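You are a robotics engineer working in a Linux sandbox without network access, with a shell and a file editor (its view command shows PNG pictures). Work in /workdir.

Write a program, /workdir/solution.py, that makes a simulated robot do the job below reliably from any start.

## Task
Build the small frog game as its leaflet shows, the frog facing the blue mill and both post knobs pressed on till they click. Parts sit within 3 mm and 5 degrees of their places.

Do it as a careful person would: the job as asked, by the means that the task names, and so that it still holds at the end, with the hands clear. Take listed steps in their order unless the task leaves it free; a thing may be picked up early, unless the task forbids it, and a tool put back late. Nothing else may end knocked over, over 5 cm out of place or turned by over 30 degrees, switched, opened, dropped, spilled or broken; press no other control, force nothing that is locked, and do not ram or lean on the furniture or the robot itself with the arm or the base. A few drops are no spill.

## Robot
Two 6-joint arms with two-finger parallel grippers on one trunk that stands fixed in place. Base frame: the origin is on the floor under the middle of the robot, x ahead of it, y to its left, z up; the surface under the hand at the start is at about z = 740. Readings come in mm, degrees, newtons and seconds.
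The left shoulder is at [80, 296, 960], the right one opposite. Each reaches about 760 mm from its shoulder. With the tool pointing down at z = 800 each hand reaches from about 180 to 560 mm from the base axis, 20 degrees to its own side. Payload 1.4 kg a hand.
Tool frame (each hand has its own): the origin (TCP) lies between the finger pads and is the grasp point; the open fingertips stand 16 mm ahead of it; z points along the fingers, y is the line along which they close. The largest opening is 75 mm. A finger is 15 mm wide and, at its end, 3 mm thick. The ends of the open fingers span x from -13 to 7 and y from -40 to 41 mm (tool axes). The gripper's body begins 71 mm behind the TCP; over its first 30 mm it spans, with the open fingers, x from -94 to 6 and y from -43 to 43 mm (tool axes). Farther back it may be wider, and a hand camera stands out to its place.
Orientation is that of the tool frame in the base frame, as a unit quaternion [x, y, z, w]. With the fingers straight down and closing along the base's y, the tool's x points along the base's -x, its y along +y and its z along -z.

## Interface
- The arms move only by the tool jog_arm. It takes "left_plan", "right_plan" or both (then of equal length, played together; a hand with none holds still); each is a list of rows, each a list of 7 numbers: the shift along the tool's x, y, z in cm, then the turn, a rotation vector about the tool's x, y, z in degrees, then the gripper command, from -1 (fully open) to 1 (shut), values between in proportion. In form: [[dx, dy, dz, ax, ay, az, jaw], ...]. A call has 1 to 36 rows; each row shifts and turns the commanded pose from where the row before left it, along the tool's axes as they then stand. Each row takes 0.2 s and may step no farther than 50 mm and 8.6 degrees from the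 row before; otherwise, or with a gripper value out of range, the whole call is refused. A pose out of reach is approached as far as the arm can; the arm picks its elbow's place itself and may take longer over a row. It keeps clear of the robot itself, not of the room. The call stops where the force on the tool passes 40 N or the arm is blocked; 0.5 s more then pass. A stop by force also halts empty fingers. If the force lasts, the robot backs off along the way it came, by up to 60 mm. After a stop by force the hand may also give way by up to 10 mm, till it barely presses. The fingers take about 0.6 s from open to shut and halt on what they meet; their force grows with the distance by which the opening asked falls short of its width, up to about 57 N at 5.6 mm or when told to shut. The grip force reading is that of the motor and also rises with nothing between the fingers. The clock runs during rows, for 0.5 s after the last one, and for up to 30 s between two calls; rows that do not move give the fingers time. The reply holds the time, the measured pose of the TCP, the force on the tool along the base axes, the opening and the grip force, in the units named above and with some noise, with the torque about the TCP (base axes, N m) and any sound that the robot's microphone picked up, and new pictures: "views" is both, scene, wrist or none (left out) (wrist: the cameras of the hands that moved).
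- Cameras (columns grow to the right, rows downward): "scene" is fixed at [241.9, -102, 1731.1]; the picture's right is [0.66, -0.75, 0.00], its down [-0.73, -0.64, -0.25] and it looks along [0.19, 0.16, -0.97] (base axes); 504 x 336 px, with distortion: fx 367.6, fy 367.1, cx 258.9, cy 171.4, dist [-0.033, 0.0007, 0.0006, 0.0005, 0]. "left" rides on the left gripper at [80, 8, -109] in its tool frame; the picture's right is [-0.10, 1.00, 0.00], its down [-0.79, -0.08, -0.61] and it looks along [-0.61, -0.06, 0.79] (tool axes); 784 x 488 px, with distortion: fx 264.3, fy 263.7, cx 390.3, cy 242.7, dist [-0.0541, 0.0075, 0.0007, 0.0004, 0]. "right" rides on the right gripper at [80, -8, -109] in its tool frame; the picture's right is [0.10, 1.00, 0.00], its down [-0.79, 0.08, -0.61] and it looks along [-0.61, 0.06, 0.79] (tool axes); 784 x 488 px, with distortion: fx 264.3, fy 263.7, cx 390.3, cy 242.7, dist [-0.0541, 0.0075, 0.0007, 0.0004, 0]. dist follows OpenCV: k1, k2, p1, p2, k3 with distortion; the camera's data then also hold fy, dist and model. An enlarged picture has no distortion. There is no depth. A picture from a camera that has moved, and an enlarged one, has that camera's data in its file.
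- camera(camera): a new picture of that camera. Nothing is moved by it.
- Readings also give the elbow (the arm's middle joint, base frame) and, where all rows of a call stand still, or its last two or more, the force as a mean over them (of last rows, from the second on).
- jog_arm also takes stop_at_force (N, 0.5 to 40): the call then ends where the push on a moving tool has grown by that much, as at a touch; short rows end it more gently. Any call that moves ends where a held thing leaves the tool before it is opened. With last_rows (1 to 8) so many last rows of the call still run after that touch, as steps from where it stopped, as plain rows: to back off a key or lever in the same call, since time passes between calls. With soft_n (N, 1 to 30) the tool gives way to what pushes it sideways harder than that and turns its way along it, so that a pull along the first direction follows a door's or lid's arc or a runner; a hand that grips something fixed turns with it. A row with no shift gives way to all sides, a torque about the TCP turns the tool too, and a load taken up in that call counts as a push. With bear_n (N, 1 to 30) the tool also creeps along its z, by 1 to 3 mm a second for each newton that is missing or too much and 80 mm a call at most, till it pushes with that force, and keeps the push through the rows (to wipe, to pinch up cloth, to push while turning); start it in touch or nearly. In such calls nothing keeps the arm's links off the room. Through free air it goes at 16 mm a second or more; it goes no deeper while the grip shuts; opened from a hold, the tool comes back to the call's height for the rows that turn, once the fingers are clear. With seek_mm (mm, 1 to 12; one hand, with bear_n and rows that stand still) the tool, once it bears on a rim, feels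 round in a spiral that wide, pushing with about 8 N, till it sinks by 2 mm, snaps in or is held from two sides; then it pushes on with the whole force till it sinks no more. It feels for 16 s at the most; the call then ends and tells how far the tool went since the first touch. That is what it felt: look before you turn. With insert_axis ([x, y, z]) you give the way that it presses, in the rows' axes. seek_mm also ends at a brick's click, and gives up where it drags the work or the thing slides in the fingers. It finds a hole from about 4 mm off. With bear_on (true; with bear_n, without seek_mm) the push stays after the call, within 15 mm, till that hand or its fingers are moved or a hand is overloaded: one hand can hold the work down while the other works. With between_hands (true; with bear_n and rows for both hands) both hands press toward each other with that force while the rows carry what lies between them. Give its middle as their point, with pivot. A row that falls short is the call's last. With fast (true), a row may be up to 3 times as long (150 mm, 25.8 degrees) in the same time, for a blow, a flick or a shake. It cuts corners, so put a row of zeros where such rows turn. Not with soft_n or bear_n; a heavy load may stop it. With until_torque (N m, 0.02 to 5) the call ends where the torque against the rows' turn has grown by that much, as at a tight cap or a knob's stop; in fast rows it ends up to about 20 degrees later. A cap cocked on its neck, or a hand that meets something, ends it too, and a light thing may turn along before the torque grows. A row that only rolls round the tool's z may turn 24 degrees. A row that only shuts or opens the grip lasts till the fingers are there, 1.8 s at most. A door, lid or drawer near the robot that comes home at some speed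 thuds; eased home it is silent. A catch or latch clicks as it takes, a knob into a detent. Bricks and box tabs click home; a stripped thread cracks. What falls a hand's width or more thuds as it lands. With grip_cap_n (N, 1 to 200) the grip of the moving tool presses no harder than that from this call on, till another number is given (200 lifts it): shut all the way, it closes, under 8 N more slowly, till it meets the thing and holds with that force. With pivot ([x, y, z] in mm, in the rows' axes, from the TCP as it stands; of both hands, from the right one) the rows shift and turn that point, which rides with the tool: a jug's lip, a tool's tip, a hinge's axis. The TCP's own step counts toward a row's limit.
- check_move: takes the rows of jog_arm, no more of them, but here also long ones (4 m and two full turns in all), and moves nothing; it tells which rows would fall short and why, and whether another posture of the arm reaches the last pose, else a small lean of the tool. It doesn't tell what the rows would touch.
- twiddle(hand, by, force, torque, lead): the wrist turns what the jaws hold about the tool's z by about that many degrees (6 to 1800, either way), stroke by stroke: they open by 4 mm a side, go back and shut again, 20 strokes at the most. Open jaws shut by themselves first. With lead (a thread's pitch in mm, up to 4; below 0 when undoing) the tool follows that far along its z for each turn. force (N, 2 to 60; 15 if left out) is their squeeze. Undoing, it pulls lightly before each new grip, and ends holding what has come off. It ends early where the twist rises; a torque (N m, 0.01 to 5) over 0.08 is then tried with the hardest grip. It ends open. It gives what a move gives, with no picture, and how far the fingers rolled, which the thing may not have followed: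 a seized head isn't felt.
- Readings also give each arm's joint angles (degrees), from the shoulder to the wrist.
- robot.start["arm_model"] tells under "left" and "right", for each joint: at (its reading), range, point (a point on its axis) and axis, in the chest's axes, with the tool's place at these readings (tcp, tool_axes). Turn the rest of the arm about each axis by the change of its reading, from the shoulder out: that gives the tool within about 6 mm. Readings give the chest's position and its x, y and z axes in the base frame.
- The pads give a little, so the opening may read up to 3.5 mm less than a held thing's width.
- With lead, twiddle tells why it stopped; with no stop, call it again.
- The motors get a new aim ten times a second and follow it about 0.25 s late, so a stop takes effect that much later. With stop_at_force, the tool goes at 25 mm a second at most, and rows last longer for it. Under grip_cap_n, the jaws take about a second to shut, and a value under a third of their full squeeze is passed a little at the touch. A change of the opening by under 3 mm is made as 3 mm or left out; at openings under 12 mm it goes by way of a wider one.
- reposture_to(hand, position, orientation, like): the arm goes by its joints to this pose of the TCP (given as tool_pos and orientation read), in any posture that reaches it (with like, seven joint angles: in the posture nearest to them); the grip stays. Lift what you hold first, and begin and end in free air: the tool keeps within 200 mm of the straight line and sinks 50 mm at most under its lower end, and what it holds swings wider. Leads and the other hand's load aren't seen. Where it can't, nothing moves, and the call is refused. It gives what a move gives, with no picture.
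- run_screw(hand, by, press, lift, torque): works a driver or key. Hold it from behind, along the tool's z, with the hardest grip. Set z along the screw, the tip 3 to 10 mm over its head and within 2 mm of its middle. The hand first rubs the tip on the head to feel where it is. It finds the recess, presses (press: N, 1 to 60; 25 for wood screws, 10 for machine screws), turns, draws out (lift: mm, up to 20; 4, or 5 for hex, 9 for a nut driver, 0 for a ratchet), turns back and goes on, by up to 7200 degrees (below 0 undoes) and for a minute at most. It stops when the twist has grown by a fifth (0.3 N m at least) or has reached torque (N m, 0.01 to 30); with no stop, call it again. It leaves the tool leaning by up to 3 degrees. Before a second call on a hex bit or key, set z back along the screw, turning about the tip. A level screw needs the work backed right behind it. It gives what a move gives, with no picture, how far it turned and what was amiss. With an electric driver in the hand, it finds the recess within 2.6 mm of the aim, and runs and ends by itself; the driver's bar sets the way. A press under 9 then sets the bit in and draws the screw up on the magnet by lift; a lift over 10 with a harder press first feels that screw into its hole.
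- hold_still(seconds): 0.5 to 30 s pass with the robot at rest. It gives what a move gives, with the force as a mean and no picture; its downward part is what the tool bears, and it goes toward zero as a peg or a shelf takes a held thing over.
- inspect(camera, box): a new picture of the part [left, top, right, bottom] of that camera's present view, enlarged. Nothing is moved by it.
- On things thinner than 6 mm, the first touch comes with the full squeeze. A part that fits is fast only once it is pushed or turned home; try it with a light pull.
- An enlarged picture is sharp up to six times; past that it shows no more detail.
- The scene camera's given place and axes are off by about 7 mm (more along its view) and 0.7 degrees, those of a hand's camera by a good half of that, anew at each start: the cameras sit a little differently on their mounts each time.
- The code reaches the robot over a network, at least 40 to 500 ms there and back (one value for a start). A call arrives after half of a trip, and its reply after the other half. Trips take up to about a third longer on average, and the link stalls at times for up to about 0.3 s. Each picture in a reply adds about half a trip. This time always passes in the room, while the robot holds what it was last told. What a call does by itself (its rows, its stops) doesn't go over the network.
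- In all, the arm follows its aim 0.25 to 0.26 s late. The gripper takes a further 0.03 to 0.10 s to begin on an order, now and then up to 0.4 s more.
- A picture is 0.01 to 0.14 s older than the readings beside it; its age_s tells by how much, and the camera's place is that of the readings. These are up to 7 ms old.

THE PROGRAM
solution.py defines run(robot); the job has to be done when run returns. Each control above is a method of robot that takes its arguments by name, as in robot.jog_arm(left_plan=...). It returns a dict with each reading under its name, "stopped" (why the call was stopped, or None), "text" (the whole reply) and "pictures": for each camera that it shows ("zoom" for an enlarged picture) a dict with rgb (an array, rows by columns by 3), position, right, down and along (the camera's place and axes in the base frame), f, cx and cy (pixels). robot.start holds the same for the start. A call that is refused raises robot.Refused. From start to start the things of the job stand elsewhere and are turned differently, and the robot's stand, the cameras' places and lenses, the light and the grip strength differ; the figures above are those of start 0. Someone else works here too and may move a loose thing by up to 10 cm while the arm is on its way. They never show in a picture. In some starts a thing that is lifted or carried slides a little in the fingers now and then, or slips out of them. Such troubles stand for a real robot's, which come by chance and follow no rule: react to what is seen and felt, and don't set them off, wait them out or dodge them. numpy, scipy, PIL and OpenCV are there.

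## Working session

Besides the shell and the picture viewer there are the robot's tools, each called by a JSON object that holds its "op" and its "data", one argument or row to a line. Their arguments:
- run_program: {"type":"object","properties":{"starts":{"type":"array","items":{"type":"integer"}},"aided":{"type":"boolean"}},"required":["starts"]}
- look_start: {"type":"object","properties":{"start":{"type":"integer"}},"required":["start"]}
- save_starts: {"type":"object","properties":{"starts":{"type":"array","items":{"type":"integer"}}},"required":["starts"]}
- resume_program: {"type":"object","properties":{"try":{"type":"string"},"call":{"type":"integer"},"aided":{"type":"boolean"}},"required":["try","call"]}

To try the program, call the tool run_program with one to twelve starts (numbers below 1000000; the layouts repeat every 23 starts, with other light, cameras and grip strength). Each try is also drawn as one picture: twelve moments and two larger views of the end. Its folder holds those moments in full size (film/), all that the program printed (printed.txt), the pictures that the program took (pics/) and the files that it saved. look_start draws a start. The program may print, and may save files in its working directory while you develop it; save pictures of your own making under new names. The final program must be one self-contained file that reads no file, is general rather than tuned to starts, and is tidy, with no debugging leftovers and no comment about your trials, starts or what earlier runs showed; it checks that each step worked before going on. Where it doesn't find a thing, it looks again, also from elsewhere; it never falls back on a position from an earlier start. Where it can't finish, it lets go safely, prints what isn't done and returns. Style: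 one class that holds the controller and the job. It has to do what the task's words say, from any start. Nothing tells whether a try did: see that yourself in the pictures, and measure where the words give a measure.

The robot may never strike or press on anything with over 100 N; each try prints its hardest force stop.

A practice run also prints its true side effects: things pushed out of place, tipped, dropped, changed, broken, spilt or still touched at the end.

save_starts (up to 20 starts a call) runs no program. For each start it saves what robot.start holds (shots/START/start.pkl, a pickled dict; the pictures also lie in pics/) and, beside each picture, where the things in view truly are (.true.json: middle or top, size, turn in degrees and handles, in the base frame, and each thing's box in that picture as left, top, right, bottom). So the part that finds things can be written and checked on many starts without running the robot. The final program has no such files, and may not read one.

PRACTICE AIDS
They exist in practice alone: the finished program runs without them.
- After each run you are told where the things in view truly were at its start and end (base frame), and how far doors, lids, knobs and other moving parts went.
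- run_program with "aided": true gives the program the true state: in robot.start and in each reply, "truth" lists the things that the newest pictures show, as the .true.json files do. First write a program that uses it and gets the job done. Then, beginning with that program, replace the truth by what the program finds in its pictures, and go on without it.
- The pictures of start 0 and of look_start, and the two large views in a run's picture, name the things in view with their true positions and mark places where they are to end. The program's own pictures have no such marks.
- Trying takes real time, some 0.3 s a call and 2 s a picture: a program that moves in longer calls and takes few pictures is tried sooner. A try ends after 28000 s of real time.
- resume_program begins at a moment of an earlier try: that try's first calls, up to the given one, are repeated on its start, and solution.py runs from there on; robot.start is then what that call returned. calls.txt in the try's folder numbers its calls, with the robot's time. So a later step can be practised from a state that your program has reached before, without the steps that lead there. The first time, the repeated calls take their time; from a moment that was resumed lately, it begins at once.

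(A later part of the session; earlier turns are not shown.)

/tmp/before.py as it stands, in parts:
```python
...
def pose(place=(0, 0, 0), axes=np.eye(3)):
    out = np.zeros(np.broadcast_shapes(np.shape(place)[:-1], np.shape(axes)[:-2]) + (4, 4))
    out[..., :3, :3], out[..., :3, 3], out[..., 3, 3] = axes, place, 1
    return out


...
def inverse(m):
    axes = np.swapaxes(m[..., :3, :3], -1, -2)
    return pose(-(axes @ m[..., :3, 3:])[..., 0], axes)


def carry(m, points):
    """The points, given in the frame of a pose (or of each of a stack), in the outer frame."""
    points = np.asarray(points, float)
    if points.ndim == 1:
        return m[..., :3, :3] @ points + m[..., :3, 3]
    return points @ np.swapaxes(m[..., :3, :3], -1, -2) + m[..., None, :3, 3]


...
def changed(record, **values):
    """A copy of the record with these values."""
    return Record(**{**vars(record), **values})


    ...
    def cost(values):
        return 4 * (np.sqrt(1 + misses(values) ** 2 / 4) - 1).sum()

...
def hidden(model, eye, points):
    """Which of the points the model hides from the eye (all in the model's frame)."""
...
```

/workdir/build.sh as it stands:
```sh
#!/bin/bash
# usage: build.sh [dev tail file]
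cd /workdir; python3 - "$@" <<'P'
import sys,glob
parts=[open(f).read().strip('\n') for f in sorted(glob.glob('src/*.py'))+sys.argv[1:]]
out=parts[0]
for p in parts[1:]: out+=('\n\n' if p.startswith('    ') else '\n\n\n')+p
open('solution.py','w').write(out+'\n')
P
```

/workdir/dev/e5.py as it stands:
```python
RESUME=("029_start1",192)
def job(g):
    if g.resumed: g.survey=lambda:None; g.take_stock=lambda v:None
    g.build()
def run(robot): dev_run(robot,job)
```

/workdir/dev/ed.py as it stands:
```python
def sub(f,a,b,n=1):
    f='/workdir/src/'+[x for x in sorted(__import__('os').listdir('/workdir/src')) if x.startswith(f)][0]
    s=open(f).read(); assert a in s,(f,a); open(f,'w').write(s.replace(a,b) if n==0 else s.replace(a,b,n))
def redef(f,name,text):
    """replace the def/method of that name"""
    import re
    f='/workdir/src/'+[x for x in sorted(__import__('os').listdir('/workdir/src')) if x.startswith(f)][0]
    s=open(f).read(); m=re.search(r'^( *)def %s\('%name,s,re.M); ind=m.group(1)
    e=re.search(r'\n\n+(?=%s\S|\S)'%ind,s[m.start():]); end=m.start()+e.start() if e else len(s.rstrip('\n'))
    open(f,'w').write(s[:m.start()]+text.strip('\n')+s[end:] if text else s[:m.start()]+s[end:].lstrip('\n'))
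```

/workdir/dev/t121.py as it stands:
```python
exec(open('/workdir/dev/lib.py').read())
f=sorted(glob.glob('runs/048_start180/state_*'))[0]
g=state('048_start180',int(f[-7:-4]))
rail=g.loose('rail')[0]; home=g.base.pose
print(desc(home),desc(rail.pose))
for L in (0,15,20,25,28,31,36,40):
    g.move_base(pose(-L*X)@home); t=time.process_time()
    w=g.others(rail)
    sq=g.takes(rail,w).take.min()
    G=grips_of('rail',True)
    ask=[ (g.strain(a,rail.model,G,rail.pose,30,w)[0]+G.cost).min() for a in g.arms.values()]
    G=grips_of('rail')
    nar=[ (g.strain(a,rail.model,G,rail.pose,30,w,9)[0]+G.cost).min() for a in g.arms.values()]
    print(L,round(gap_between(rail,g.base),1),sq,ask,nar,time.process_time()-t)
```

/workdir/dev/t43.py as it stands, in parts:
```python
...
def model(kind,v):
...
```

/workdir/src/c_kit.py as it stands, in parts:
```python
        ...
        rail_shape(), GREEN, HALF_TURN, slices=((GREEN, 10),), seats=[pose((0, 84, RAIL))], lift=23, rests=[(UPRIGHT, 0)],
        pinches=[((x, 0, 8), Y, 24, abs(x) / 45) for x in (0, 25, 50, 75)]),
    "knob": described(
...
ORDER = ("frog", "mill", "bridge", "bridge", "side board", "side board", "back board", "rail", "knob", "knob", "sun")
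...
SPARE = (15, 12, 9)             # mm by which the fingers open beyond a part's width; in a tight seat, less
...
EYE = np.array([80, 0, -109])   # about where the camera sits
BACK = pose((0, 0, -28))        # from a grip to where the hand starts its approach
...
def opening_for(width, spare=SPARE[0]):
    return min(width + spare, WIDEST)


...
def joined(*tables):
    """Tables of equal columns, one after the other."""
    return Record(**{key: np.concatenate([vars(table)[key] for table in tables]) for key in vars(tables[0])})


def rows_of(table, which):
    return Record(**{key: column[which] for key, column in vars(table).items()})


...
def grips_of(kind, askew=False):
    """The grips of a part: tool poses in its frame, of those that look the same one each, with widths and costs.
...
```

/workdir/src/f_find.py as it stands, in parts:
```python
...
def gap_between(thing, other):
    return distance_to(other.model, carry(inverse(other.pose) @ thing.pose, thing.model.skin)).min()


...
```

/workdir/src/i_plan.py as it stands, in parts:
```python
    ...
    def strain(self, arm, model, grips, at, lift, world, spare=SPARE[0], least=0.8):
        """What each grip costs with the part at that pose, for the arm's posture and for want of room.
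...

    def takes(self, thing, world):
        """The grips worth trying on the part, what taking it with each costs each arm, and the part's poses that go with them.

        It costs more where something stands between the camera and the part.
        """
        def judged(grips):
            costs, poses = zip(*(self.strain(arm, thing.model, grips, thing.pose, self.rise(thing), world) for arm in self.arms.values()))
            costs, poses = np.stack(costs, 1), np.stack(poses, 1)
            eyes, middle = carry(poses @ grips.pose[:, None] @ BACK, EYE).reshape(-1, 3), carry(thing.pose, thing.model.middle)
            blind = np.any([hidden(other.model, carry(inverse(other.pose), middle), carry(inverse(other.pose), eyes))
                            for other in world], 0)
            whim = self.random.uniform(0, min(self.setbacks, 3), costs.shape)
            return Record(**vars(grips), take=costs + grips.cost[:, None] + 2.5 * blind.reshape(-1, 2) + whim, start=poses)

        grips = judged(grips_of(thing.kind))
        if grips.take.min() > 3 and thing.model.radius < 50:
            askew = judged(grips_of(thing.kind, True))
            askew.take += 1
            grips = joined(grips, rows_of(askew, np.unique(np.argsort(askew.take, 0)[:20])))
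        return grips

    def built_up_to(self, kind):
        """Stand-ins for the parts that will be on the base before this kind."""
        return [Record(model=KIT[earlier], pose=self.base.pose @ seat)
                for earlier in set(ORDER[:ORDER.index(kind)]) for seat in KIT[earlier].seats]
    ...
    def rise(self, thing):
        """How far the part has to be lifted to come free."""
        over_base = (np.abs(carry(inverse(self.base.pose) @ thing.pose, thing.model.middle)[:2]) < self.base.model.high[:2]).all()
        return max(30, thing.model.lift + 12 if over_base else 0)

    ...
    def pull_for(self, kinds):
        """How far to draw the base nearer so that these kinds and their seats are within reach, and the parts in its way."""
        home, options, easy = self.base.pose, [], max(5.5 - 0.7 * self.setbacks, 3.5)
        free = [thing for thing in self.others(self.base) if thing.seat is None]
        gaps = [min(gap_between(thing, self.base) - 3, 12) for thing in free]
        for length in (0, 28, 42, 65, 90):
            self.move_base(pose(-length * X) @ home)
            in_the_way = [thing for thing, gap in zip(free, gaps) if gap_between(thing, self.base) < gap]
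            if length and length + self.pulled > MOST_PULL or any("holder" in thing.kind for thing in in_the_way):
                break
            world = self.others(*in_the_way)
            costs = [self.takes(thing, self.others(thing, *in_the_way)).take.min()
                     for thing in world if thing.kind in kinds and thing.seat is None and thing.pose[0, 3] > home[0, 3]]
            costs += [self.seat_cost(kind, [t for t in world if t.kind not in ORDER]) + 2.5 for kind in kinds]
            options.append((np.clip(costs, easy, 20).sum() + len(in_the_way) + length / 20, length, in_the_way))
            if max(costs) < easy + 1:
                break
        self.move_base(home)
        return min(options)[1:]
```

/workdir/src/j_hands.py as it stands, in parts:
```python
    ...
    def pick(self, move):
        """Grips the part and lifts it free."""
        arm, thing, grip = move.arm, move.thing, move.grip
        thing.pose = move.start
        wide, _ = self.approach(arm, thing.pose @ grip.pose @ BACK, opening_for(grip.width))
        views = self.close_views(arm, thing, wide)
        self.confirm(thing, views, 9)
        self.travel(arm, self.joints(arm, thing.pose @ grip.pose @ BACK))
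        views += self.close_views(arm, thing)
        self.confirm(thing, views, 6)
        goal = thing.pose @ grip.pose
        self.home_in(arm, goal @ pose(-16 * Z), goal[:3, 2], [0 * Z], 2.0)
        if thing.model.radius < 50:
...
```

View /workdir/runs/052_start226/film.png

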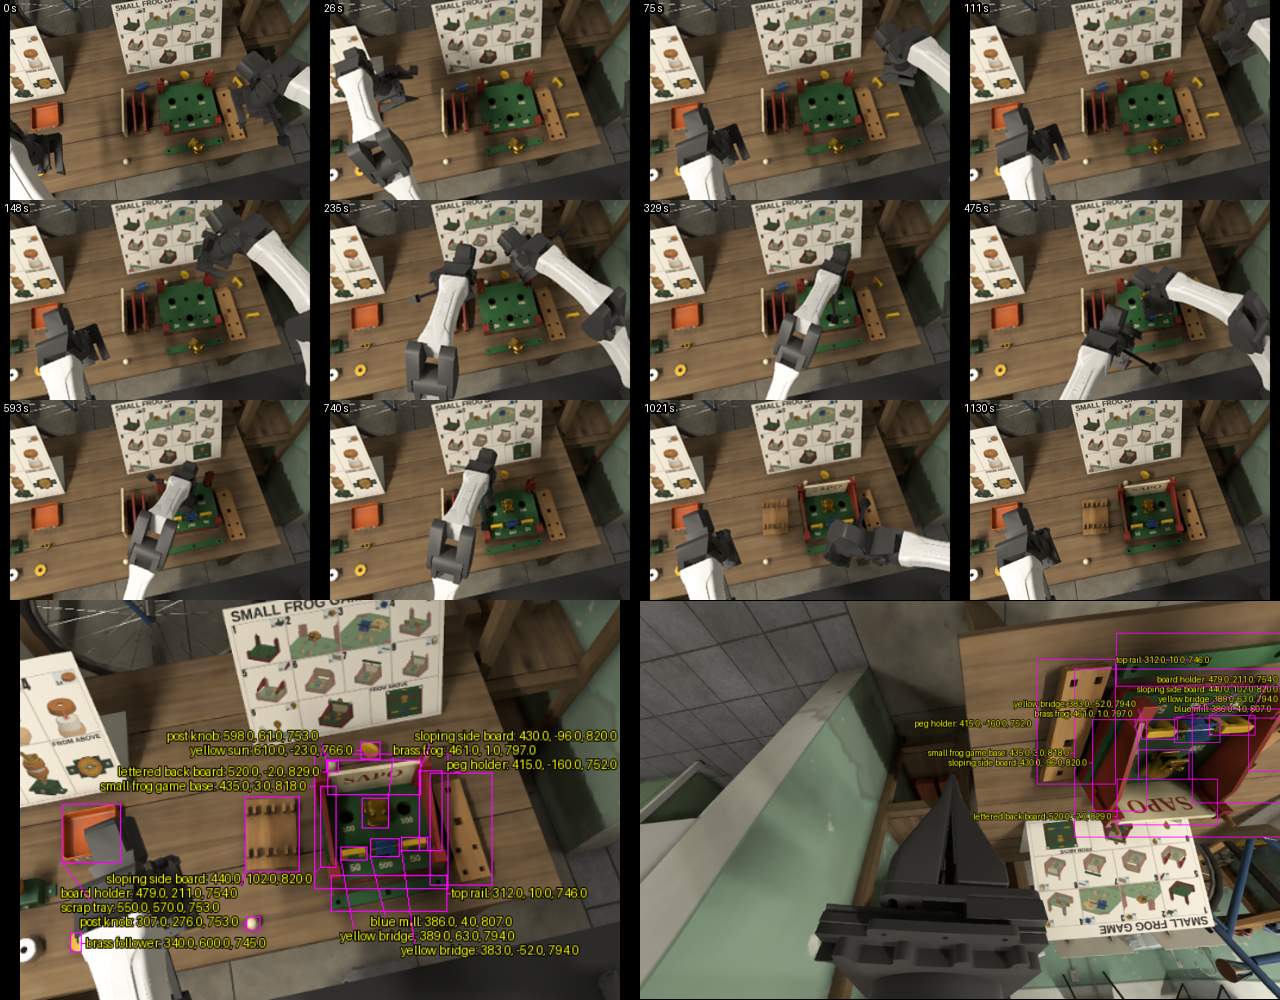

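```bash
cd /workdir && export OMP_NUM_THREADS=1 && for r in runs/04[0-9]_start*; do grep "^stroke" $r/notes.txt | tail -1 | sed 's/.*\] \[/[/' | tr -d '\n'; done; echo; cp -r src src_052 && python3 - <<'E'
exec(open('/workdir/dev/ed.py').read())
redef('i','takes','''
    def takes(self, thing, world):
        """The grips worth trying on the part, what taking it with each costs each arm, and the part's poses that go with them.

        It costs more where something stands between the camera and the part. In a tight place, grips that are askew
        are tried too, and then a narrower opening.
        """
        def judged(askew, spare, more):
            grips = grips_of(thing.kind, askew)
            found = [self.strain(arm, thing.model, grips, thing.pose, self.rise(thing), world, spare) for arm in self.arms.values()]
            costs, poses = (np.stack(column, 1) for column in zip(*found))
            eyes, middle = carry(poses @ grips.pose[:, None] @ BACK, EYE).reshape(-1, 3), carry(thing.pose, thing.model.middle)
            blind = np.any([hidden(other.model, carry(inverse(other.pose), middle), carry(inverse(other.pose), eyes))
                            for other in world], 0)
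            costs += grips.cost[:, None] + more + 2.5 * blind.reshape(-1, 2) + self.random.uniform(0, min(self.setbacks, 3), costs.shape)
            grips = changed(grips, take=costs, start=poses, opening=np.array([opening_for(width, spare) for width in grips.width]))
            return rows_of(grips, np.unique(np.argsort(costs, 0)[:20])) if more else grips

        grips, small = judged(False, SPARE[0], 0), thing.model.radius < 50
        for enough, *how in ((3 if small else 30, True, SPARE[0], 1), (7, False, SPARE[-1], 3), (30, True, SPARE[-1], 4)):
            if grips.take.min() > enough and "board" not in thing.kind:
                grips = joined(grips, judged(*how))
        return grips
''')
sub('j','opening_for(grip.width)','grip.opening',0)
sub('i','gaps = [min(gap_between(thing, self.base) - 3, 12) for thing in free]','gaps = [min(gap_between(thing, self.base) - 3, 21 if thing.kind in ORDER else 12) for thing in free]')
sub('c','pinches=[((x, 0, 8), Y, 24, abs(x) / 45) for x in (0, 25, 50, 75)]),','pinches=[((x, 0, 8), Y, 24, x / 45) for x in (0, 25, 50, 75)], touchy=[((100, 0, 8), Y, 24, 6)]),')
E
grep -n "grips_of(" src/*.py | cut -c1-140; python3 dev/t121.py
```

```text
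[ 4.6 -0.1  0.   0.   0.  -2. ][ 2.4  2.2  0.   0.   0.  -0.7][4.2 0.3 0.  0.  0.  0.1][ 5.3 -0.5  0.   0.   0.  -4.6][ 4.1  1.5  0.   0.   0.  -2.5][ 7.4 -4.6  0.   0.   0.   0.5][ 2.3 -0.2  0.   0.   0.  -1.2][ 5.   2.5  0.   0.   0.  -0.6][-0.2  2.4  0.   0.   0.  -1.7][ 2.  -4.4  0.   0.   0.   1. ][ 0.9 -1.2  0.   0.   0.   0.7][ 3.9  0.6  0.   0.   0.  -4.6][ 0.5 -3.3  0.   0.   0.  -2.4][2.5 1.  0.  0.  0.  1.5][ 5.3 -3.   0.   0.   0.   0.5][ 0.9  0.7  0.   0.   0.  -2.1][ 2.6 -0.3  0.   0.   0.  -5.7][1.7 2.6 0.  0.  0.  0. ][5.2 1.6 0.  0.  0.  5.4][ 5.6 -4.8  0.   0.   0.   1.1][-0.9 -0.4  0.   0.   0.  -2. ][-5.1 -5.8  0.   0.   0.   0.8][-7.   0.1  0.   0.   0.  -0.9]
src/c_kit.py:215:def grips_of(kind, askew=False):
src/i_plan.py:33:            grips = grips_of(thing.kind, askew)
src/i_plan.py:88:            grips = joined(grips_of(thing.kind), rows_of(grips_of(thing.kind), [0]))
src/i_plan.py:166:        model, grips, lift, world = KIT[kind], grips_of(kind), KIT[kind].lift + HOVER + 3, world + self.built_up_to(kind)
(460.4 0.4 740.0 y-92.5 t0.0) (305.8 9.0 740.0 y89.8 t0.0)
0 43.2 3.178446032231277 [np.float64(3.836666666666667), np.float64(3.281111111111111)] [np.float64(2.281111111111111), np.float64(2.281111111111111)] 5.900209806
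15 28.2 3.178446032231277 [np.float64(4.010576332584223), np.float64(3.281111111111111)] [np.float64(3.178446032231277), np.float64(2.281111111111111)] 1.1760727380000002
20 23.2 4.684045181299664 [np.float64(6.3760616971471755), np.float64(3.281111111111111)] [np.float64(4.121729701289137), np.float64(2.281111111111111)] 1.2682703210000001
25 18.2 4.7034232271511645 [np.float64(7.085250321332258), np.float64(5.411111111111111)] [np.float64(4.7034232271511645), np.float64(3.566174145733581)] 1.3992720619999997
28 15.2 7.314334267825726 [np.float64(7.66196057269089), np.float64(10.752034080313924)] [np.float64(4.7034232271511645), np.float64(3.566174145733581)] 1.4520126639999997
31 12.2 8.555516648595308 [np.float64(10.37626652421607), np.float64(10.752034080313924)] [np.float64(5.555516648595308), np.float64(9.66343701232632)] 1.3924666709999993
36 7.4 11.684749484824266 [np.float64(inf), np.float64(inf)] [np.float64(8.743123276165933), np.float64(inf)] 1.4225709579999997
40 3.4 12.26322941095832 [np.float64(inf), np.float64(inf)] [np.float64(9.184749484824266), np.float64(inf)] 1.5076565299999984
```

```bash
cd /workdir && ./build.sh dev/hooks.py dev/e5.py && python3 -c "import ast;ast.parse(open('solution.py').read())"
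```

```text
(no output)
```

{"op": "run_program", "data": {
  "starts": [226,210,215,218,223,228]
}}

```text
start 226: the program ran to its end; ended at 1212 s after 554 calls; force stops 0; side effects: none; picture: runs/053_start226/film.png
truly, at the start (base frame, mm): small frog game base middle [466.0, 1.0, 818.0], turned -93.0 degrees; brass frog middle [306.0, 7.0, 777.0], turned 131.0 degrees; blue mill middle [601.0, 163.0, 753.0], turned 104.0 degrees; yellow bridge middle [532.0, -231.0, 760.0], turned -158.0 degrees; sloping side board middle [475.0, 173.0, 785.0], turned -7.0 degrees; yellow bridge middle [381.0, -245.0, 760.0], turned -93.0 degrees; sloping side board middle [479.0, 211.0, 785.0], turned -7.0 degrees; lettered back board middle [484.0, 249.0, 794.0], turned -7.0 degrees; top rail middle [312.0, 10.0, 746.0], turned -90.0 degrees; yellow sun middle [610.0, -23.0, 766.0], turned -131.0 degrees; post knob middle [307.0, 276.0, 753.0], turned -98.0 degrees; post knob middle [598.0, 61.0, 753.0], turned -169.0 degrees; peg holder middle [415.0, -160.0, 752.0], turned -90.0 degrees; brass follower middle [340.0, 600.0, 745.0], turned -90.0 degrees; piston wing nut middle [430.0, 570.0, 751.0], turned -90.0 degrees; piston spacer middle [340.0, 700.0, 752.0], turned -90.0 degrees
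truly, at the end (base frame, mm): small frog game base middle [441.0, 2.0, 818.0], turned -88.0 degrees; brass frog middle [466.0, 3.0, 797.0], turned -88.0 degrees; blue mill middle [391.0, -2.0, 807.0], turned 92.0 degrees; yellow bridge middle [389.0, 57.0, 794.0], turned -87.0 degrees; sloping side board middle [437.0, 100.0, 820.0], turned 2.0 degrees; yellow bridge middle [394.0, -58.0, 794.0], turned -88.0 degrees; sloping side board middle [446.0, -98.0, 820.0], turned 2.0 degrees; lettered back board middle [525.0, 5.0, 829.0], turned -88.0 degrees; top rail middle [525.0, 4.0, 881.0], turned -88.0 degrees; yellow sun middle [524.0, 4.0, 903.0], turned -88.0 degrees; post knob middle [521.0, 104.0, 901.0], turned -141.0 degrees; post knob middle [529.0, -94.0, 901.0], turned -141.0 degrees; peg holder middle [415.0, -160.0, 752.0], turned -90.0 degrees; board holder middle [479.0, 211.0, 754.0], turned -7.0 degrees; brass follower middle [340.0, 600.0, 745.0], turned -90.0 degrees; scrap tray middle [550.0, 570.0, 753.0], turned -90.0 degrees
The game is built.
end call 554 t=1212 cpu=385
wall 1607 mem 355

start 210: the program ran to its end; ended at 1226 s after 587 calls; force stops 0; side effects: none; picture: runs/053_start210/film.png
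truly, at the start (base frame, mm): small frog game base middle [476.0, -19.0, 818.0], turned 88.0 degrees; brass frog middle [473.0, -264.0, 762.0], turned -93.0 degrees; blue mill middle [392.0, -312.0, 753.0], turned -128.0 degrees; yellow bridge middle [273.0, -290.0, 760.0], turned -71.0 degrees; sloping side board middle [444.0, 178.0, 785.0], turned 14.0 degrees; yellow bridge middle [586.0, -271.0, 760.0], turned 97.0 degrees; sloping side board middle [435.0, 215.0, 785.0], turned 14.0 degrees; lettered back board middle [425.0, 252.0, 794.0], turned 14.0 degrees; top rail middle [283.0, -11.0, 746.0], turned -88.0 degrees; yellow sun middle [335.0, -96.0, 766.0], turned -57.0 degrees; post knob middle [297.0, 131.0, 753.0], turned -172.0 degrees; post knob middle [578.0, 172.0, 753.0], turned -64.0 degrees; brass follower middle [340.0, 550.0, 745.0], turned -90.0 degrees; piston wing nut middle [430.0, 520.0, 751.0], turned -90.0 degrees; piston spacer middle [340.0, 650.0, 752.0], turned -90.0 degrees; board holder middle [435.0, 215.0, 754.0], turned 14.0 degrees
truly, at the end (base frame, mm): small frog game base middle [477.0, -19.0, 818.0], turned 88.0 degrees; brass frog middle [452.0, -19.0, 797.0], turned 88.0 degrees; blue mill middle [527.0, -22.0, 807.0], turned -92.0 degrees; yellow bridge middle [525.0, -78.0, 794.0], turned -92.0 degrees; sloping side board middle [481.0, 80.0, 820.0], turned 179.0 degrees; yellow bridge middle [529.0, 38.0, 794.0], turned 88.0 degrees; sloping side board middle [474.0, -118.0, 820.0], turned 179.0 degrees; lettered back board middle [393.0, -17.0, 829.0], turned -91.0 degrees; top rail middle [393.0, -18.0, 881.0], turned -92.0 degrees; yellow sun middle [392.0, -18.0, 903.0], turned -92.0 degrees; post knob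 middle [396.0, 82.0, 901.0], turned 133.0 degrees; post knob middle [390.0, -116.0, 901.0], turned -106.0 degrees; board holder middle [434.0, 217.0, 754.0], turned 14.0 degrees; peg holder middle [429.0, -210.0, 752.0], turned -89.0 degrees; scrap tray middle [550.0, 520.0, 753.0], turned -90.0 degrees
The game is built.
end call 587 t=1226 cpu=359
wall 1638 mem 417

start 215: the program ran to its end; ended at 1294 s after 587 calls; force stops 0; side effects: none; picture: runs/053_start215/film.png
truly, at the start (base frame, mm): small frog game base middle [467.0, -70.0, 818.0], turned -95.0 degrees; brass frog middle [640.0, -317.0, 764.0], turned -178.0 degrees; blue mill middle [658.0, -234.0, 753.0], turned 152.0 degrees; yellow bridge middle [464.0, -333.0, 760.0], turned 1.0 degrees; sloping side board middle [523.0, 125.0, 785.0], turned 6.0 degrees; yellow bridge middle [599.0, -251.0, 760.0], turned -112.0 degrees; sloping side board middle [519.0, 162.0, 785.0], turned 6.0 degrees; lettered back board middle [515.0, 200.0, 794.0], turned 6.0 degrees; top rail middle [323.0, -38.0, 746.0], turned 96.0 degrees; yellow sun middle [482.0, -209.0, 757.0], turned -89.0 degrees; post knob middle [384.0, 246.0, 753.0], turned 125.0 degrees; post knob middle [384.0, 79.0, 753.0], turned 62.0 degrees; peg holder middle [399.0, -264.0, 752.0], turned -91.0 degrees; board holder middle [519.0, 162.0, 754.0], turned 6.0 degrees
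truly, at the end (base frame, mm): small frog game base middle [467.0, -70.0, 818.0], turned -95.0 degrees; brass frog middle [491.0, -72.0, 797.0], turned -95.0 degrees; blue mill middle [417.0, -66.0, 807.0], turned -95.0 degrees; yellow bridge middle [412.0, -124.0, 794.0], turned 84.0 degrees; sloping side board middle [476.0, 29.0, 820.0], turned -5.0 degrees; yellow bridge middle [422.0, -8.0, 794.0], turned -95.0 degrees; sloping side board middle [458.0, -168.0, 820.0], turned -5.0 degrees; lettered back board middle [551.0, -77.0, 829.0], turned 85.0 degrees; top rail middle [551.0, -77.0, 881.0], turned -95.0 degrees; yellow sun middle [551.0, -77.0, 903.0], turned -95.0 degrees; post knob middle [559.0, 22.0, 901.0], turned 80.0 degrees; post knob middle [542.0, -176.0, 901.0], turned 165.0 degrees; peg holder middle [399.0, -264.0, 752.0], turned -91.0 degrees; piston wing nut middle [430.0, 470.0, 751.0], turned -90.0 degrees; scrap tray middle [550.0, 470.0, 753.0], turned -90.0 degrees; board holder middle [518.0, 157.0, 754.0], turned 6.0 degrees
Setback: the sun has shifted in the fingers
The game is built.
end call 587 t=1294 cpu=414
wall 1711 mem 536

start 218: the program ran to its end; ended at 1407 s after 662 calls; force stops 0; side effects: none; picture: runs/053_start218/film.png
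truly, at the start (base frame, mm): small frog game base middle [505.0, 20.0, 818.0], turned -90.0 degrees; brass frog middle [504.0, -232.0, 764.0], turned 14.0 degrees; blue mill middle [646.0, -91.0, 753.0], turned -65.0 degrees; yellow bridge middle [432.0, -254.0, 760.0], turned -83.0 degrees; sloping side board middle [552.0, 197.0, 785.0], turned -2.0 degrees; yellow bridge middle [316.0, -121.0, 760.0], turned 106.0 degrees; sloping side board middle [553.0, 235.0, 785.0], turned -2.0 degrees; lettered back board middle [554.0, 273.0, 794.0], turned -2.0 degrees; top rail middle [371.0, 20.0, 746.0], turned -92.0 degrees; yellow sun middle [588.0, -135.0, 752.0], turned 7.0 degrees; post knob middle [324.0, -23.0, 753.0], turned 60.0 degrees; post knob middle [467.0, 341.0, 753.0], turned 172.0 degrees; peg holder middle [465.0, -160.0, 752.0], turned -90.0 degrees; board holder middle [553.0, 235.0, 754.0], turned -2.0 degrees
truly, at the end (base frame, mm): small frog game base middle [440.0, 19.0, 818.0], turned -95.0 degrees; brass frog middle [466.0, 16.0, 797.0], turned -95.0 degrees; blue mill middle [391.0, 23.0, 807.0], turned 85.0 degrees; yellow bridge middle [386.0, -35.0, 794.0], turned 85.0 degrees; sloping side board middle [450.0, 117.0, 820.0], turned -5.0 degrees; yellow bridge middle [396.0, 81.0, 794.0], turned 85.0 degrees; sloping side board middle [432.0, -80.0, 820.0], turned -5.0 degrees; lettered back board middle [524.0, 10.0, 829.0], turned -95.0 degrees; top rail middle [524.0, 11.0, 881.0], turned -95.0 degrees; yellow sun middle [523.0, 11.0, 903.0], turned 85.0 degrees; post knob middle [516.0, -87.0, 901.0], turned 90.0 degrees; post knob middle [533.0, 110.0, 901.0], turned 138.0 degrees; peg holder middle [465.0, -160.0, 752.0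], turned -90.0 degrees; board holder middle [553.0, 235.0, 754.0], turned -2.0 degrees; piston wing nut middle [480.0, 570.0, 751.0], turned -90.0 degrees; piston spacer middle [390.0, 700.0, 752.0], turned -90.0 degrees
Setback: the sun is not where it was
The game is built.
end call 662 t=1407 cpu=426
wall 1947 mem 545

start 223: the program ran to its end; ended at 1562 s after 657 calls; force stops 0; side effects: none; picture: runs/053_start223/film.png
truly, at the start (base frame, mm): small frog game base middle [432.0, -98.0, 818.0], turned 176.0 degrees; brass frog middle [407.0, -356.0, 764.0], turned 64.0 degrees; blue mill middle [570.0, -382.0, 753.0], turned -122.0 degrees; yellow bridge middle [216.0, -263.0, 746.0], turned 50.0 degrees; sloping side board middle [457.0, 52.0, 785.0], turned -6.0 degrees; yellow bridge middle [226.0, -323.0, 760.0], turned -161.0 degrees; sloping side board middle [461.0, 90.0, 785.0], turned -6.0 degrees; lettered back board middle [465.0, 128.0, 794.0], turned -6.0 degrees; top rail middle [267.0, -59.0, 746.0], turned -93.0 degrees; yellow sun middle [520.0, -314.0, 766.0], turned -145.0 degrees; post knob middle [261.0, 107.0, 753.0], turned -8.0 degrees; post knob middle [494.0, 202.0, 753.0], turned 58.0 degrees; peg holder middle [365.0, -260.0, 752.0], turned -90.0 degrees; board holder middle [461.0, 90.0, 754.0], turned -6.0 degrees
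truly, at the end (base frame, mm): small frog game base middle [432.0, -98.0, 818.0], turned 176.0 degrees; brass frog middle [430.0, -123.0, 797.0], turned 176.0 degrees; blue mill middle [434.0, -48.0, 807.0], turned -5.0 degrees; yellow bridge middle [494.0, -52.0, 794.0], turned -4.0 degrees; sloping side board middle [333.0, -91.0, 820.0], turned -94.0 degrees; yellow bridge middle [378.0, -43.0, 794.0], turned 175.0 degrees; sloping side board middle [531.0, -104.0, 820.0], turned -94.0 degrees; lettered back board middle [425.0, -181.0, 829.0], turned -4.0 degrees; top rail middle [426.0, -181.0, 881.0], turned 176.0 degrees; yellow sun middle [425.0, -180.0, 903.0], turned 176.0 degrees; post knob middle [327.0, -174.0, 901.0], turned 30.0 degrees; post knob middle [525.0, -188.0, 901.0], turned -61.0 degrees; peg holder middle [364.0, -263.0, 752.0], turned -93.0 degrees; brass follower middle [290.0, 500.0, 745.0], turned -90.0 degrees; scrap tray middle [500.0, 470.0, 753.0], turned -90.0 degrees; board holder middle [460.0, 89.0, 754.0], turned -6.0 degrees
Setback: the frog has slipped out of the fingers
Setback: the right arm was stopped on its way
The game is built.
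end call 657 t=1562 cpu=425
wall 1887 mem 537

start 228: the program ran to its end; ended at 1296 s after 575 calls; force stops 0; side effects: none; picture: runs/053_start228/film.png
truly, at the start (base frame, mm): small frog game base middle [451.0, -34.0, 818.0], turned -80.0 degrees; brass frog middle [357.0, -282.0, 759.0], turned -31.0 degrees; blue mill middle [571.0, -265.0, 753.0], turned -67.0 degrees; yellow bridge middle [223.0, 21.0, 760.0], turned 72.0 degrees; sloping side board middle [391.0, 168.0, 785.0], turned -13.0 degrees; yellow bridge middle [241.0, -38.0, 763.0], turned 176.0 degrees; sloping side board middle [399.0, 205.0, 785.0], turned -13.0 degrees; lettered back board middle [408.0, 242.0, 794.0], turned -13.0 degrees; top rail middle [298.0, 0.0, 746.0], turned -86.0 degrees; yellow sun middle [286.0, -273.0, 766.0], turned -49.0 degrees; post knob middle [239.0, 189.0, 753.0], turned 58.0 degrees; post knob middle [263.0, 254.0, 753.0], turned -117.0 degrees; peg holder middle [365.0, -210.0, 752.0], turned -90.0 degrees; board holder middle [399.0, 205.0, 754.0], turned -13.0 degrees; frog game leaflet middle [700.0, 19.0, 873.0], turned -97.0 degrees
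truly, at the end (base frame, mm): small frog game base middle [451.0, -33.0, 818.0], turned -80.0 degrees; brass frog middle [475.0, -29.0, 797.0], turned -79.0 degrees; blue mill middle [401.0, -41.0, 807.0], turned -80.0 degrees; yellow bridge middle [411.0, -99.0, 794.0], turned 100.0 degrees; sloping side board middle [434.0, 65.0, 820.0], turned 10.0 degrees; yellow bridge middle [391.0, 15.0, 794.0], turned -80.0 degrees; sloping side board middle [467.0, -131.0, 820.0], turned 10.0 degrees; lettered back board middle [534.0, -19.0, 829.0], turned -80.0 degrees; top rail middle [533.0, -19.0, 881.0], turned -80.0 degrees; yellow sun middle [534.0, -19.0, 903.0], turned -80.0 degrees; post knob middle [551.0, -116.0, 901.0], turned 14.0 degrees; post knob middle [516.0, 79.0, 901.0], turned -75.0 degrees; peg holder middle [365.0, -210.0, 752.0], turned -90.0 degrees; board holder middle [399.0, 205.0, 754.0], turned -13.0 degrees; piston wing nut middle [380.0, 520.0, 751.0], turned -90.0 degrees; brass follower middle [290.0, 550.0, 745.0], turned -90.0 degrees
Setback: the bridge is not where it was
The game is built.
end call 575 t=1296 cpu=371
wall 1639 mem 378
```

```bash
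cd /workdir && grep -B14 -A12 "frog has slipped" runs/053_start223/notes.txt | cut -c1-170; echo; grep -B8 -A4 "stopped on its" runs/053_start223/notes.txt | cut -c1-170; echo; grep -B22 -A22 "has shifted" runs/053_start215/notes.txt | cut -c1-170; echo; grep -B18 -A8 "sun is not" runs/053_start218/notes.txt | cut -c1-170
```

```text
spot frog 0.62 [ 408. -355.  765.]
spot bridge 0.28 [ 232. -320.  759.]
spot bridge 0.12 [ 221. -267.  746.]
spot sun 0.11 [380. 475. 758.]
  -- search, call 81
spot bridge 0.82 [ 217. -263.  744.]
stock base(433 -97 818 y176 t0) side board(458 54 784 y-6 t0) side board(462 91 784 y-6 t0) back board(466 130 794 y-6 t0) board holder(462 92 754 y-6 t0) rail(267 -58 74
== call 113 t=400 cpu=175 PICK frog right w38 d4 sq1 c0.0 tilt 0 from (403 -353 740 y64 t0) to 0
confirm frog 0.54 0.54 482 [ 1.  -0.2 -0.  -0.1 -0.5  0.1]
confirm frog 0.53 0.51 932 [ 0.3  0.1 -0.2  0.  -0.1 -0. ]
confirm frog 0.52 0.54 1364 [-0.  -0.2 -0.  -0.   0.1  0. ]
gripped frog 38.5 37.2 0.8
  in hand 0.47 469 [-0.7  0.  -1.  -0.2 -0.4 -0. ] 1
  -- put, call 126
Setback: the frog has slipped out of the fingers
   (call 127)
  -- search, call 129
spot frog 0.39 [ 394. -214.  763.]
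== call 141 t=474 cpu=206 PICK frog right w55 d9 sq1 c10.4 tilt 49 from (405 -194 777 y81 t120) to (344 -376 743 y74 t36)
confirm frog 0.45 0.46 402 [ 1.   0.9 -0.7  0.3 -0.5  0.2]
confirm frog 0.41 0.34 696 [ 0.3  0.2  0.1  0.1 -0.   0. ]
confirm frog 0.38 0.43 978 [ 0.3 -1.   0.6  1.7 -0.1 -0.4]
gripped frog 55.0 54.0 1.4
  in hand 0.36 494 [-2.1  1.4 -0.4  0.7  0.7  1.5] 1
  -- put, call 153
  in hand 0.42 491 [ 0.3 -0.9 -1.1 -1.9 -1.2 -1.8] 1
down 0.5 0.4 [-1.2, 1.2, 0.4]

lowered [-2.3  1.1  2.2  0.6  0.4  0. ] [3.0, 1.5, 3.8]
  wiggle 4 [-1.8  0.9  2.3  0.4  0.3 -0.1] [0.0, -0.2, 1.9] False
  wiggle 6 [-1.5  0.7  2.3  0.3  0.2 -0.2] [-3.6, -2.9, 4.4] False
  wiggle 8 [-1.5  0.9  2.3  0.4  0.3 -0.1] [-2.7, -2.2, 3.6] False
  wiggle 8 [-1.3  0.5  2.2  0.3  0.2  0.1] [-1.2, -1.3, 5.4] False
sits bridge True 0.83 458 [ 0.1  0.1 -0.4  0.1 -0.1 -0.9]
== call 274 t=762 cpu=264 PICK bridge right w64 d12 sq0 c26.7 tilt 18 from (232 -275 750 y-130 t95) to (395 -366 746 y-47 t90)
confirm bridge 0.48 0.48 609 [-0.3  0.2 -1.6  0.5  0.5 -0.2]
Setback: the right arm was stopped on its way
   (call 279)
== call 281 t=781 cpu=272 PICK bridge right w64 d12 sq0 c28.1 tilt 18 from (232 -275 748 y-131 t94) to (422 -362 746 y-28 t90)
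confirm bridge 0.49 0.53 609 [ 0.1 -0.4 -0.7  0.7  0.3 -0.1]
confirm bridge 0.56 0.61 1180 [ 0.8  0.  -0.4  1.   0.2  0.2]

  in hand 0.3 403 [-0.2 -0.1  0.  -0.4  0.1  0.3] 1 taken 0.3 403 other 0.36 386 [  1.1   0.1  -0.9   1.3 -13.5  -0.5]
hover knob [ 2.7 -3.3 21.1  0.4 -0.3 -0. ] 4.31
watch 0.15 [ 412.8 -159.8 1126.2]
  in hand 0.37 533 [ 1.4  0.1 -1.8 -0.3 -0.5  0.2] 2
hover knob [-2.   0.  18.5  0.2 -0.8 -0.2] 2.04
entered [-0.   0.5  2.9 -0.2 -0.   0. ] [8.5, -4.1, 2.6]
lowered [-0.   0.2  1.8 -0.3 -0.2  0.2] [-3.6, 2.4, 0.7]
  press 3 [ 0.2  0.8 -0.4 -0.   0.   0.1] [5.0, -2.0, 6.6] False
  press 6 [-0.8 -0.1 -1.5  0.1  0.   0.1] [2.3, -1.7, 8.1] False
  press 9 [-1.4 -0.1 -3.   0.3  0.2 -0.2] [-4.4, 2.6, 7.9] False
  press 12 [-1.6 -0.1 -4.1  0.3  0.4 -0.3] [1.9, -2.0, 13.0] False
  press 15 [-2.9  0.9 -5.7  0.1  1.  -0.3] [-3.8, 2.5, 12.5] False
  press 18 [-3.5  1.1 -7.8  0.2  1.1 -0.3] [1.9, -2.5, 17.2] True
sits knob True 0.46 729 [-0.5  0.2  0.1  0.2 -0.8  0.2]
== call 501 t=1118 cpu=369 PICK sun right w10 d4 sq1 c5.3 tilt 2 from (469 -184 742 y92 t38) to 0
confirm sun 0.65 0.64 131 [ 0.2  3.4  0.1  0.6  0.5 -1.7]
gripped sun 10.2 9.0 0.9
  in hand 0.37 35 [ 2.4 -1.8  0.3  0.   0.  -0. ] 1
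  -- put, call 515
  in hand 0.36 304 [-7.1  2.1  3.2 -0.2 -0.3  0. ] 1 taken 0.36 304 other 0.47 216 [  -9.7   -0.2   -4.7    0.3 -120.3    0.8]
watch 0.52 [ 362.2   24.3 1145. ]
  in hand 0.48 472 [ -7.8  -0.    1.2   0.1 -98.2   0.4] 2 taken 0.28 625 other 0.51 467 [ -5.7  -0.1 -11.3  -0.1 152.2  -0.8]
Setback: the sun has shifted in the fingers
   (call 525)
  -- put, call 525
  in hand 0.65 160 [ 0.9 -0.5 -0.3  0.1  0.1  0.1] 1
down 0.5 0.2 [0.2, 0.8, 1.1]
down -2.0 -1.0 [-1.3, -2.8, 1.4]
down -4.5 -1.3 [0.3, -0.1, 5.2]
  lean [0. 0.]
confirm sun 0.64 0.63 283 [-0.2  0.5  1.5  0.3 -0.4 -0.1]
== call 541 t=1213 cpu=396 PICK sun right w10 d4 sq1 c0.6 tilt 28 from (315 -55 743 y72 t60) to 0
confirm sun 0.78 0.78 303 [-0.3 -0.2  0.8  0.1  0.2  0.5]
confirm sun 0.72 0.75 580 [ 0.4  0.3 -0.3 -0.1  0.2 -0.1]
confirm sun 0.66 0.64 862 [-0.2  0.3 -0.1  0.1 -0.1 -0.1]
gripped sun 10.2 9.0 0.9
  in hand 0.69 147 [ 1.3  0.9 -2.3  0.4 -0.6 -0.2] 1
  -- put, call 553
  in hand 0.73 146 [-1.3  0.   2.7 -0.4  0.3  0.2] 1
  in hand 0.82 146 [ 0.  -0.  -0.  -0.   0.   0.1] 1
hover sun [-0.   0.2 18.9 -0.  -0.1 -0.2] 0.24
entered [ 1.5  2.1 10.6  1.2 -0.5  0.1] [0.8, -0.8, 2.9]
  wiggle 4 [ 1.2  0.7  9.8  0.7 -0.4  0.2] [0.4, -1.5, 3.7] False
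  wiggle 7 [ 0.8 -0.4  1.4 -0.  -0.   0.2] [8.0, -0.4, 4.3] False
lowered [ 1.1 -0.2  1.   0.2 -0.2  0. ] [1.6, -0.7, 0.7]

pull 27.6 [-27.6   3.4   1.5  -0.    1.    0.4] [8.4, 1.9, 2.6]
pull 40.0 [-40.    2.4   1.5   0.3   1.1   0.9] [7.8, 1.1, 2.3]
stroke right 23 [-23.1   4.9   0.    0.    0.   -7.3] [ 4.9  4.9  0.   0.   0.  -7.3]
== call 527 t=1120 cpu=356 PICK sun right w65 d12 sq0 c16.7 tilt 32 from (573 -120 753 y-173 t93) to (384 -260 743 y-31 t60)
confirm sun 0.61 0.62 325 [-0.5  0.6  0.7  0.1 -0.5  0.3]
confirm sun 0.64 0.7 638 [ 0.5 -0.8 -0.9 -0.1 -0.1 -0.3]
confirm sun 0.64 0.67 937 [ 0.1 -0.1  0.1 -0.1 -0.  -0.2]
gripped sun 64.9 38.1 0.8
  in hand 0.39 283 [-6.   4.   1.5 11.5 -2.4 -6.4] 1 taken 0.25 286 other 0.39 283 [-3.6  1.   3.4  2.2 -4.2 -2.7]
  -- put, call 539
  in hand 0.45 283 [-0.3 -0.1 -0.1  0.6 -0.7 -0.9] 1 taken 0.26 346 other 0.45 283 [ -5.    3.8   2.1  20.3 -10.3  16.4]
down 0.5 15.8 [-1.0, 0.5, 6.8]
down -2.0 15.6 [-0.8, 0.8, 8.7]
down -4.5 15.2 [-1.0, -1.4, 9.8]
down -7.0 14.7 [-2.4, 2.2, 11.9]
down -9.5 14.1 [-1.1, 1.4, 12.6]
  lean [0.3 7.2]
confirm sun 0.13 0.14 382 [-3.6  3.1  0.3  0.8  1.1 -0.2]
Setback: the sun is not where it was
   (call 559)
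  -- search, call 559
spot sun 0.52 [ 377. -232.  747.]
== call 573 t=1235 cpu=387 PICK sun right w40 d12 sq1 c10.4 tilt 4 from (391 -255 747 y33 t92) to 0
confirm sun 0.51 0.58 412 [-0.4 -0.7  1.2  0.7  0.6  0. ]
confirm sun 0.56 0.63 847 [-0.3  0.2 -1.1 -0.1  0.   0. ]
confirm sun 0.59 0.61 1282 [ 0.4  0.2  0.  -0.2 -0.1 -0. ]
gripped sun 40.0 38.4 1.4
```

```bash
cd /workdir && head -3 runs/050_start210/calls.txt | cut -c1-250; awk '{print $3,$4}' runs/050_start210/calls.txt | sort | uniq -c | sort -rn | head -5; grep "^==" runs/053_start210/notes.txt | cut -c1-150; ls runs/050_start210/pics | sed -n '200,206p'
```

```text
1 1.0 s reposture_to
2 4.4 s jog_arm
3 4.7 s camera
    380 s jog_arm
    113 s camera
    101 s inspect
      3 s reposture_to
== call 81 t=271 cpu=139 PICK frog right w55 d12 sq1 c3.0 tilt 21 from (494 -241 744 y-91 t37) to 0
== call 114 t=342 cpu=154 PICK mill right w54 d9 sq1 c2.2 tilt 18 from (397 -297 753 y-126 t90) to 0
== call 145 t=399 cpu=171 PICK bridge right w12 d9 sq1 c1.0 tilt 16 from (287 -286 740 y-69 t0) to 1
== call 175 t=452 cpu=185 PICK bridge right w46 d4 sq1 c9.4 tilt 24 from (600 -258 740 y-81 t0) to (332 176 740 y-38 t0)
== call 205 t=512 cpu=200 PICK bridge left w12 d4 sq1 c1.1 tilt 24 from (335 174 740 y142 t0) to 0
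== call 286 t=651 cpu=236 PICK side board left w8 d4 sq1 c5.8 tilt 0 from (446 189 749 y16 t0) to (320 312 740 y-109 t0)
== call 312 t=711 cpu=249 PICK side board left w8 d4 sq1 c0.1 tilt 9 from (322 315 742 y-108 t1) to 0
== call 344 t=776 cpu=264 PICK side board left w8 d4 sq1 c6.5 tilt 0 from (435 225 749 y16 t0) to (344 24 740 y-82 t0)
== call 371 t=830 cpu=276 PICK side board right w8 d4 sq1 c0.4 tilt 9 from (342 30 741 y-82 t1) to 1
== call 406 t=900 cpu=291 PICK back board left w8 d4 sq1 c0.1 tilt 16 from (425 263 750 y-164 t1) to 0
== call 437 t=966 cpu=305 PICK rail left w24 d12 sq1 c1.8 tilt 8 from (289 -6 740 y94 t0) to 0
== call 466 t=1019 cpu=315 PICK knob left w22 d9 sq1 c0.3 tilt 0 from (300 136 740 y149 t0) to 0
== call 497 t=1071 cpu=328 PICK knob left w22 d9 sq1 c1.0 tilt 40 from (580 184 740 y-172 t0) to 1
== call 533 t=1131 cpu=338 PICK sun left w10 d9 sq1 c2.7 tilt 40 from (344 -90 740 y125 t0) to 0
272_zoom.png
277_left.json
277_left.png
278_zoom.json
278_zoom.png
281_left.json
281_left.png
```

```bash
cd /workdir && awk '{printf "%s", substr($4,1,1); if (NR%100==0) print ""}' runs/050_start210/calls.txt; echo; sed -n '/call 205 /,/call 286 /p' runs/053_start210/notes.txt | cut -c1-140 | head -50
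```

```text
rjcirjcijjcjcjcjcjcjcjjcjcjcjcjcjcjcjcjcjcjjcjcjcjcjiiiiijjiiiiijiijjiijijiijijijjjcijijijjjijjcijci
jjjcijjjjjjjjcijjcijijijjjijcijcijjjjjjjjjjjjcijjcijijijjjijrjjcjcjcjcjijijjcijijijjjijcijcijjjjjjjj
jjcijjcijijijjjjijcjijjjjjjjjjjijjjcijjcijijjjijjjijjjjjjjjjjjjjjcjijjjjjjjjjjjijjcijijjijjjijcijcij
jjjjjjjjjjcijjcjcjjjjccjcjcjjjjjjjjjcjjcjcjjjjcjcjjccjjjjccjjjjjjjjjjjccjjjcjcjjjjccjcjcjjjjjjjjjjcj
jjcjcjjjjcjcjjccjjjccjjjjjjjccjjjcjcjjjjccjcjjccjjjjjjjjjjccjjjcjcjjjjjcjcjcjjjjjjjjjjcjjcijijijjjij
cijcijjjjjjjjjjjcijjcijijijjjijcijcijjjjjjjjcijjcijijijjjjjjijcijcijjjcijjjjjjjcijciiiiijjciiiiij
== call 205 t=512 cpu=200 PICK bridge left w12 d4 sq1 c1.1 tilt 24 from (335 174 740 y142 t0) to 0
confirm bridge 0.77 0.76 452 [ 0.5 -1.9 -1.3 -0.3 -0.3 -0.4]
confirm bridge 0.74 0.78 874 [ 0.2 -0.3  0.5 -0.2  0.1 -0.1]
confirm bridge 0.76 0.8 1294 [ 0.4  0.5  0.3 -0.   0.  -0. ]
gripped bridge 12.0 11.2 1.0
  in hand 0.85 365 [ 0.7  1.   0.8  0.3 -1.7 -0.4] 1
  -- put, call 218
  in hand 0.76 332 [-0.2  0.1 -0.2  0.1  0.2  0.2] 1
  in hand 0.61 359 [ 0.3  0.2  1.8 -0.4 -5.3 -0.1] 1 taken 0.43 306 other 0.61 359 [ 1.5  0.5  3.4 -0.5 -7.8 -1.4]
hover bridge [-0.2 -5.  21.1 -5.4 -0.5 -0.2] 5.08
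watch 0.43 [ 319.7  -72.4 1056.6]
  in hand 0.58 786 [ 0.4  0.1 -0.6 -0.1  0.  -0.1] 2
hover bridge [-0.   2.9 15.6  0.2 -0.1 -0. ] 2.88
entered [ 3.1 -1.4 10.9 -0.3 -0.7 -0. ] [4.2, -2.4, 1.6]
  wiggle 4 [ 3.4 -3.3 10.8 -0.6 -1.3 -0.5] [6.8, -3.7, 1.9] False
  wiggle 7 [ 2.3 -3.3 11.7 -0.4 -1.  -0.3] [7.7, -4.8, 1.9] False
  wiggle 10 [ 2.1 -3.7 11.7 -0.2 -0.8 -0.3] [8.8, -4.4, 1.8] False
  wiggle 13 [-0.3 -3.2 10.8 -0.2 -0.3 -0.2] [7.1, -5.0, 1.8] False
  in hand 0.6 746 [-0.  -0.  -0.2 -0.1  0.2  0.5] 2
hover bridge [ 2.6 -2.3 27.3 -0.5 -1.  -0.7] 3.65
  in hand 0.59 785 [ 0.   0.1  0.1 -0.1 -0.1 -0.3] 2
hover bridge [-0.4 -0.1 15.8  0.1  0.1  0.4] 0.58
entered [ 0.8 -1.1 10.3 -0.1 -0.6  0. ] [3.5, -1.6, 1.5]
  wiggle 4 [ 5.  -3.6 11.3 -0.8 -1.6 -0.3] [6.3, -3.9, 2.3] False
  wiggle 7 [ 3.2 -4.8 12.  -0.7 -1.  -0.3] [7.7, -4.0, 2.4] False
  wiggle 10 [ 1.1 -4.  12.  -0.6 -0.5 -0.3] [8.2, -5.0, 2.3] False
  wiggle 13 [ -2.4 -10.4  11.   -0.1   0.1  -0.5] [-2.5, 2.3, 1.1] False
  in hand 0.58 781 [ 0.3 -0.  -0.6  0.   0.4  0.2] 2
hover bridge [ 1.4  0.1 18.  -0.1  0.2 -0.5] 1.62
entered [ 0.7 -0.5  9.3  0.  -0.4 -0.1] [1.8, -0.6, 1.5]
  wiggle 4 [ 4.5 -4.4 11.1 -1.1 -1.3  0.1] [6.4, -4.2, 2.3] False
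  wiggle 7 [ 2.8 -4.6 11.6 -0.9 -0.8 -0.1] [7.9, -3.9, 2.0] False
  wiggle 10 [ 1.2 -4.8 10.9 -0.7 -0.6 -0.2] [7.0, -4.6, 1.8] False
  wiggle 13 [ 2.1 -5.4 11.4 -0.4 -0.9 -0.3] [6.7, -3.4, 1.9] False
  in hand 0.58 782 [-0.2  0.1  0.4 -0.2  0.5 -0.2] 2
hover bridge [-0.3 -0.2 23.3  0.4 -1.   0. ] 0.61
entered [-1.3  0.2  5.9  0.1  0.2 -0.2] [-2.6, 1.2, 1.0]
lowered [-0.9 -0.3  0.5 -0.1  0.1  0.3] [4.6, -2.3, 2.1]
sits bridge True 0.62 856 [ 0.5  0.5  0.8 -0.  -0.2  0.1]
== call 286 t=651 cpu=236 PICK side board left w8 d4 sq1 c5.8 tilt 0 from (446 189 749 y16 t0) to (320 312 740 y-109 t0)
```

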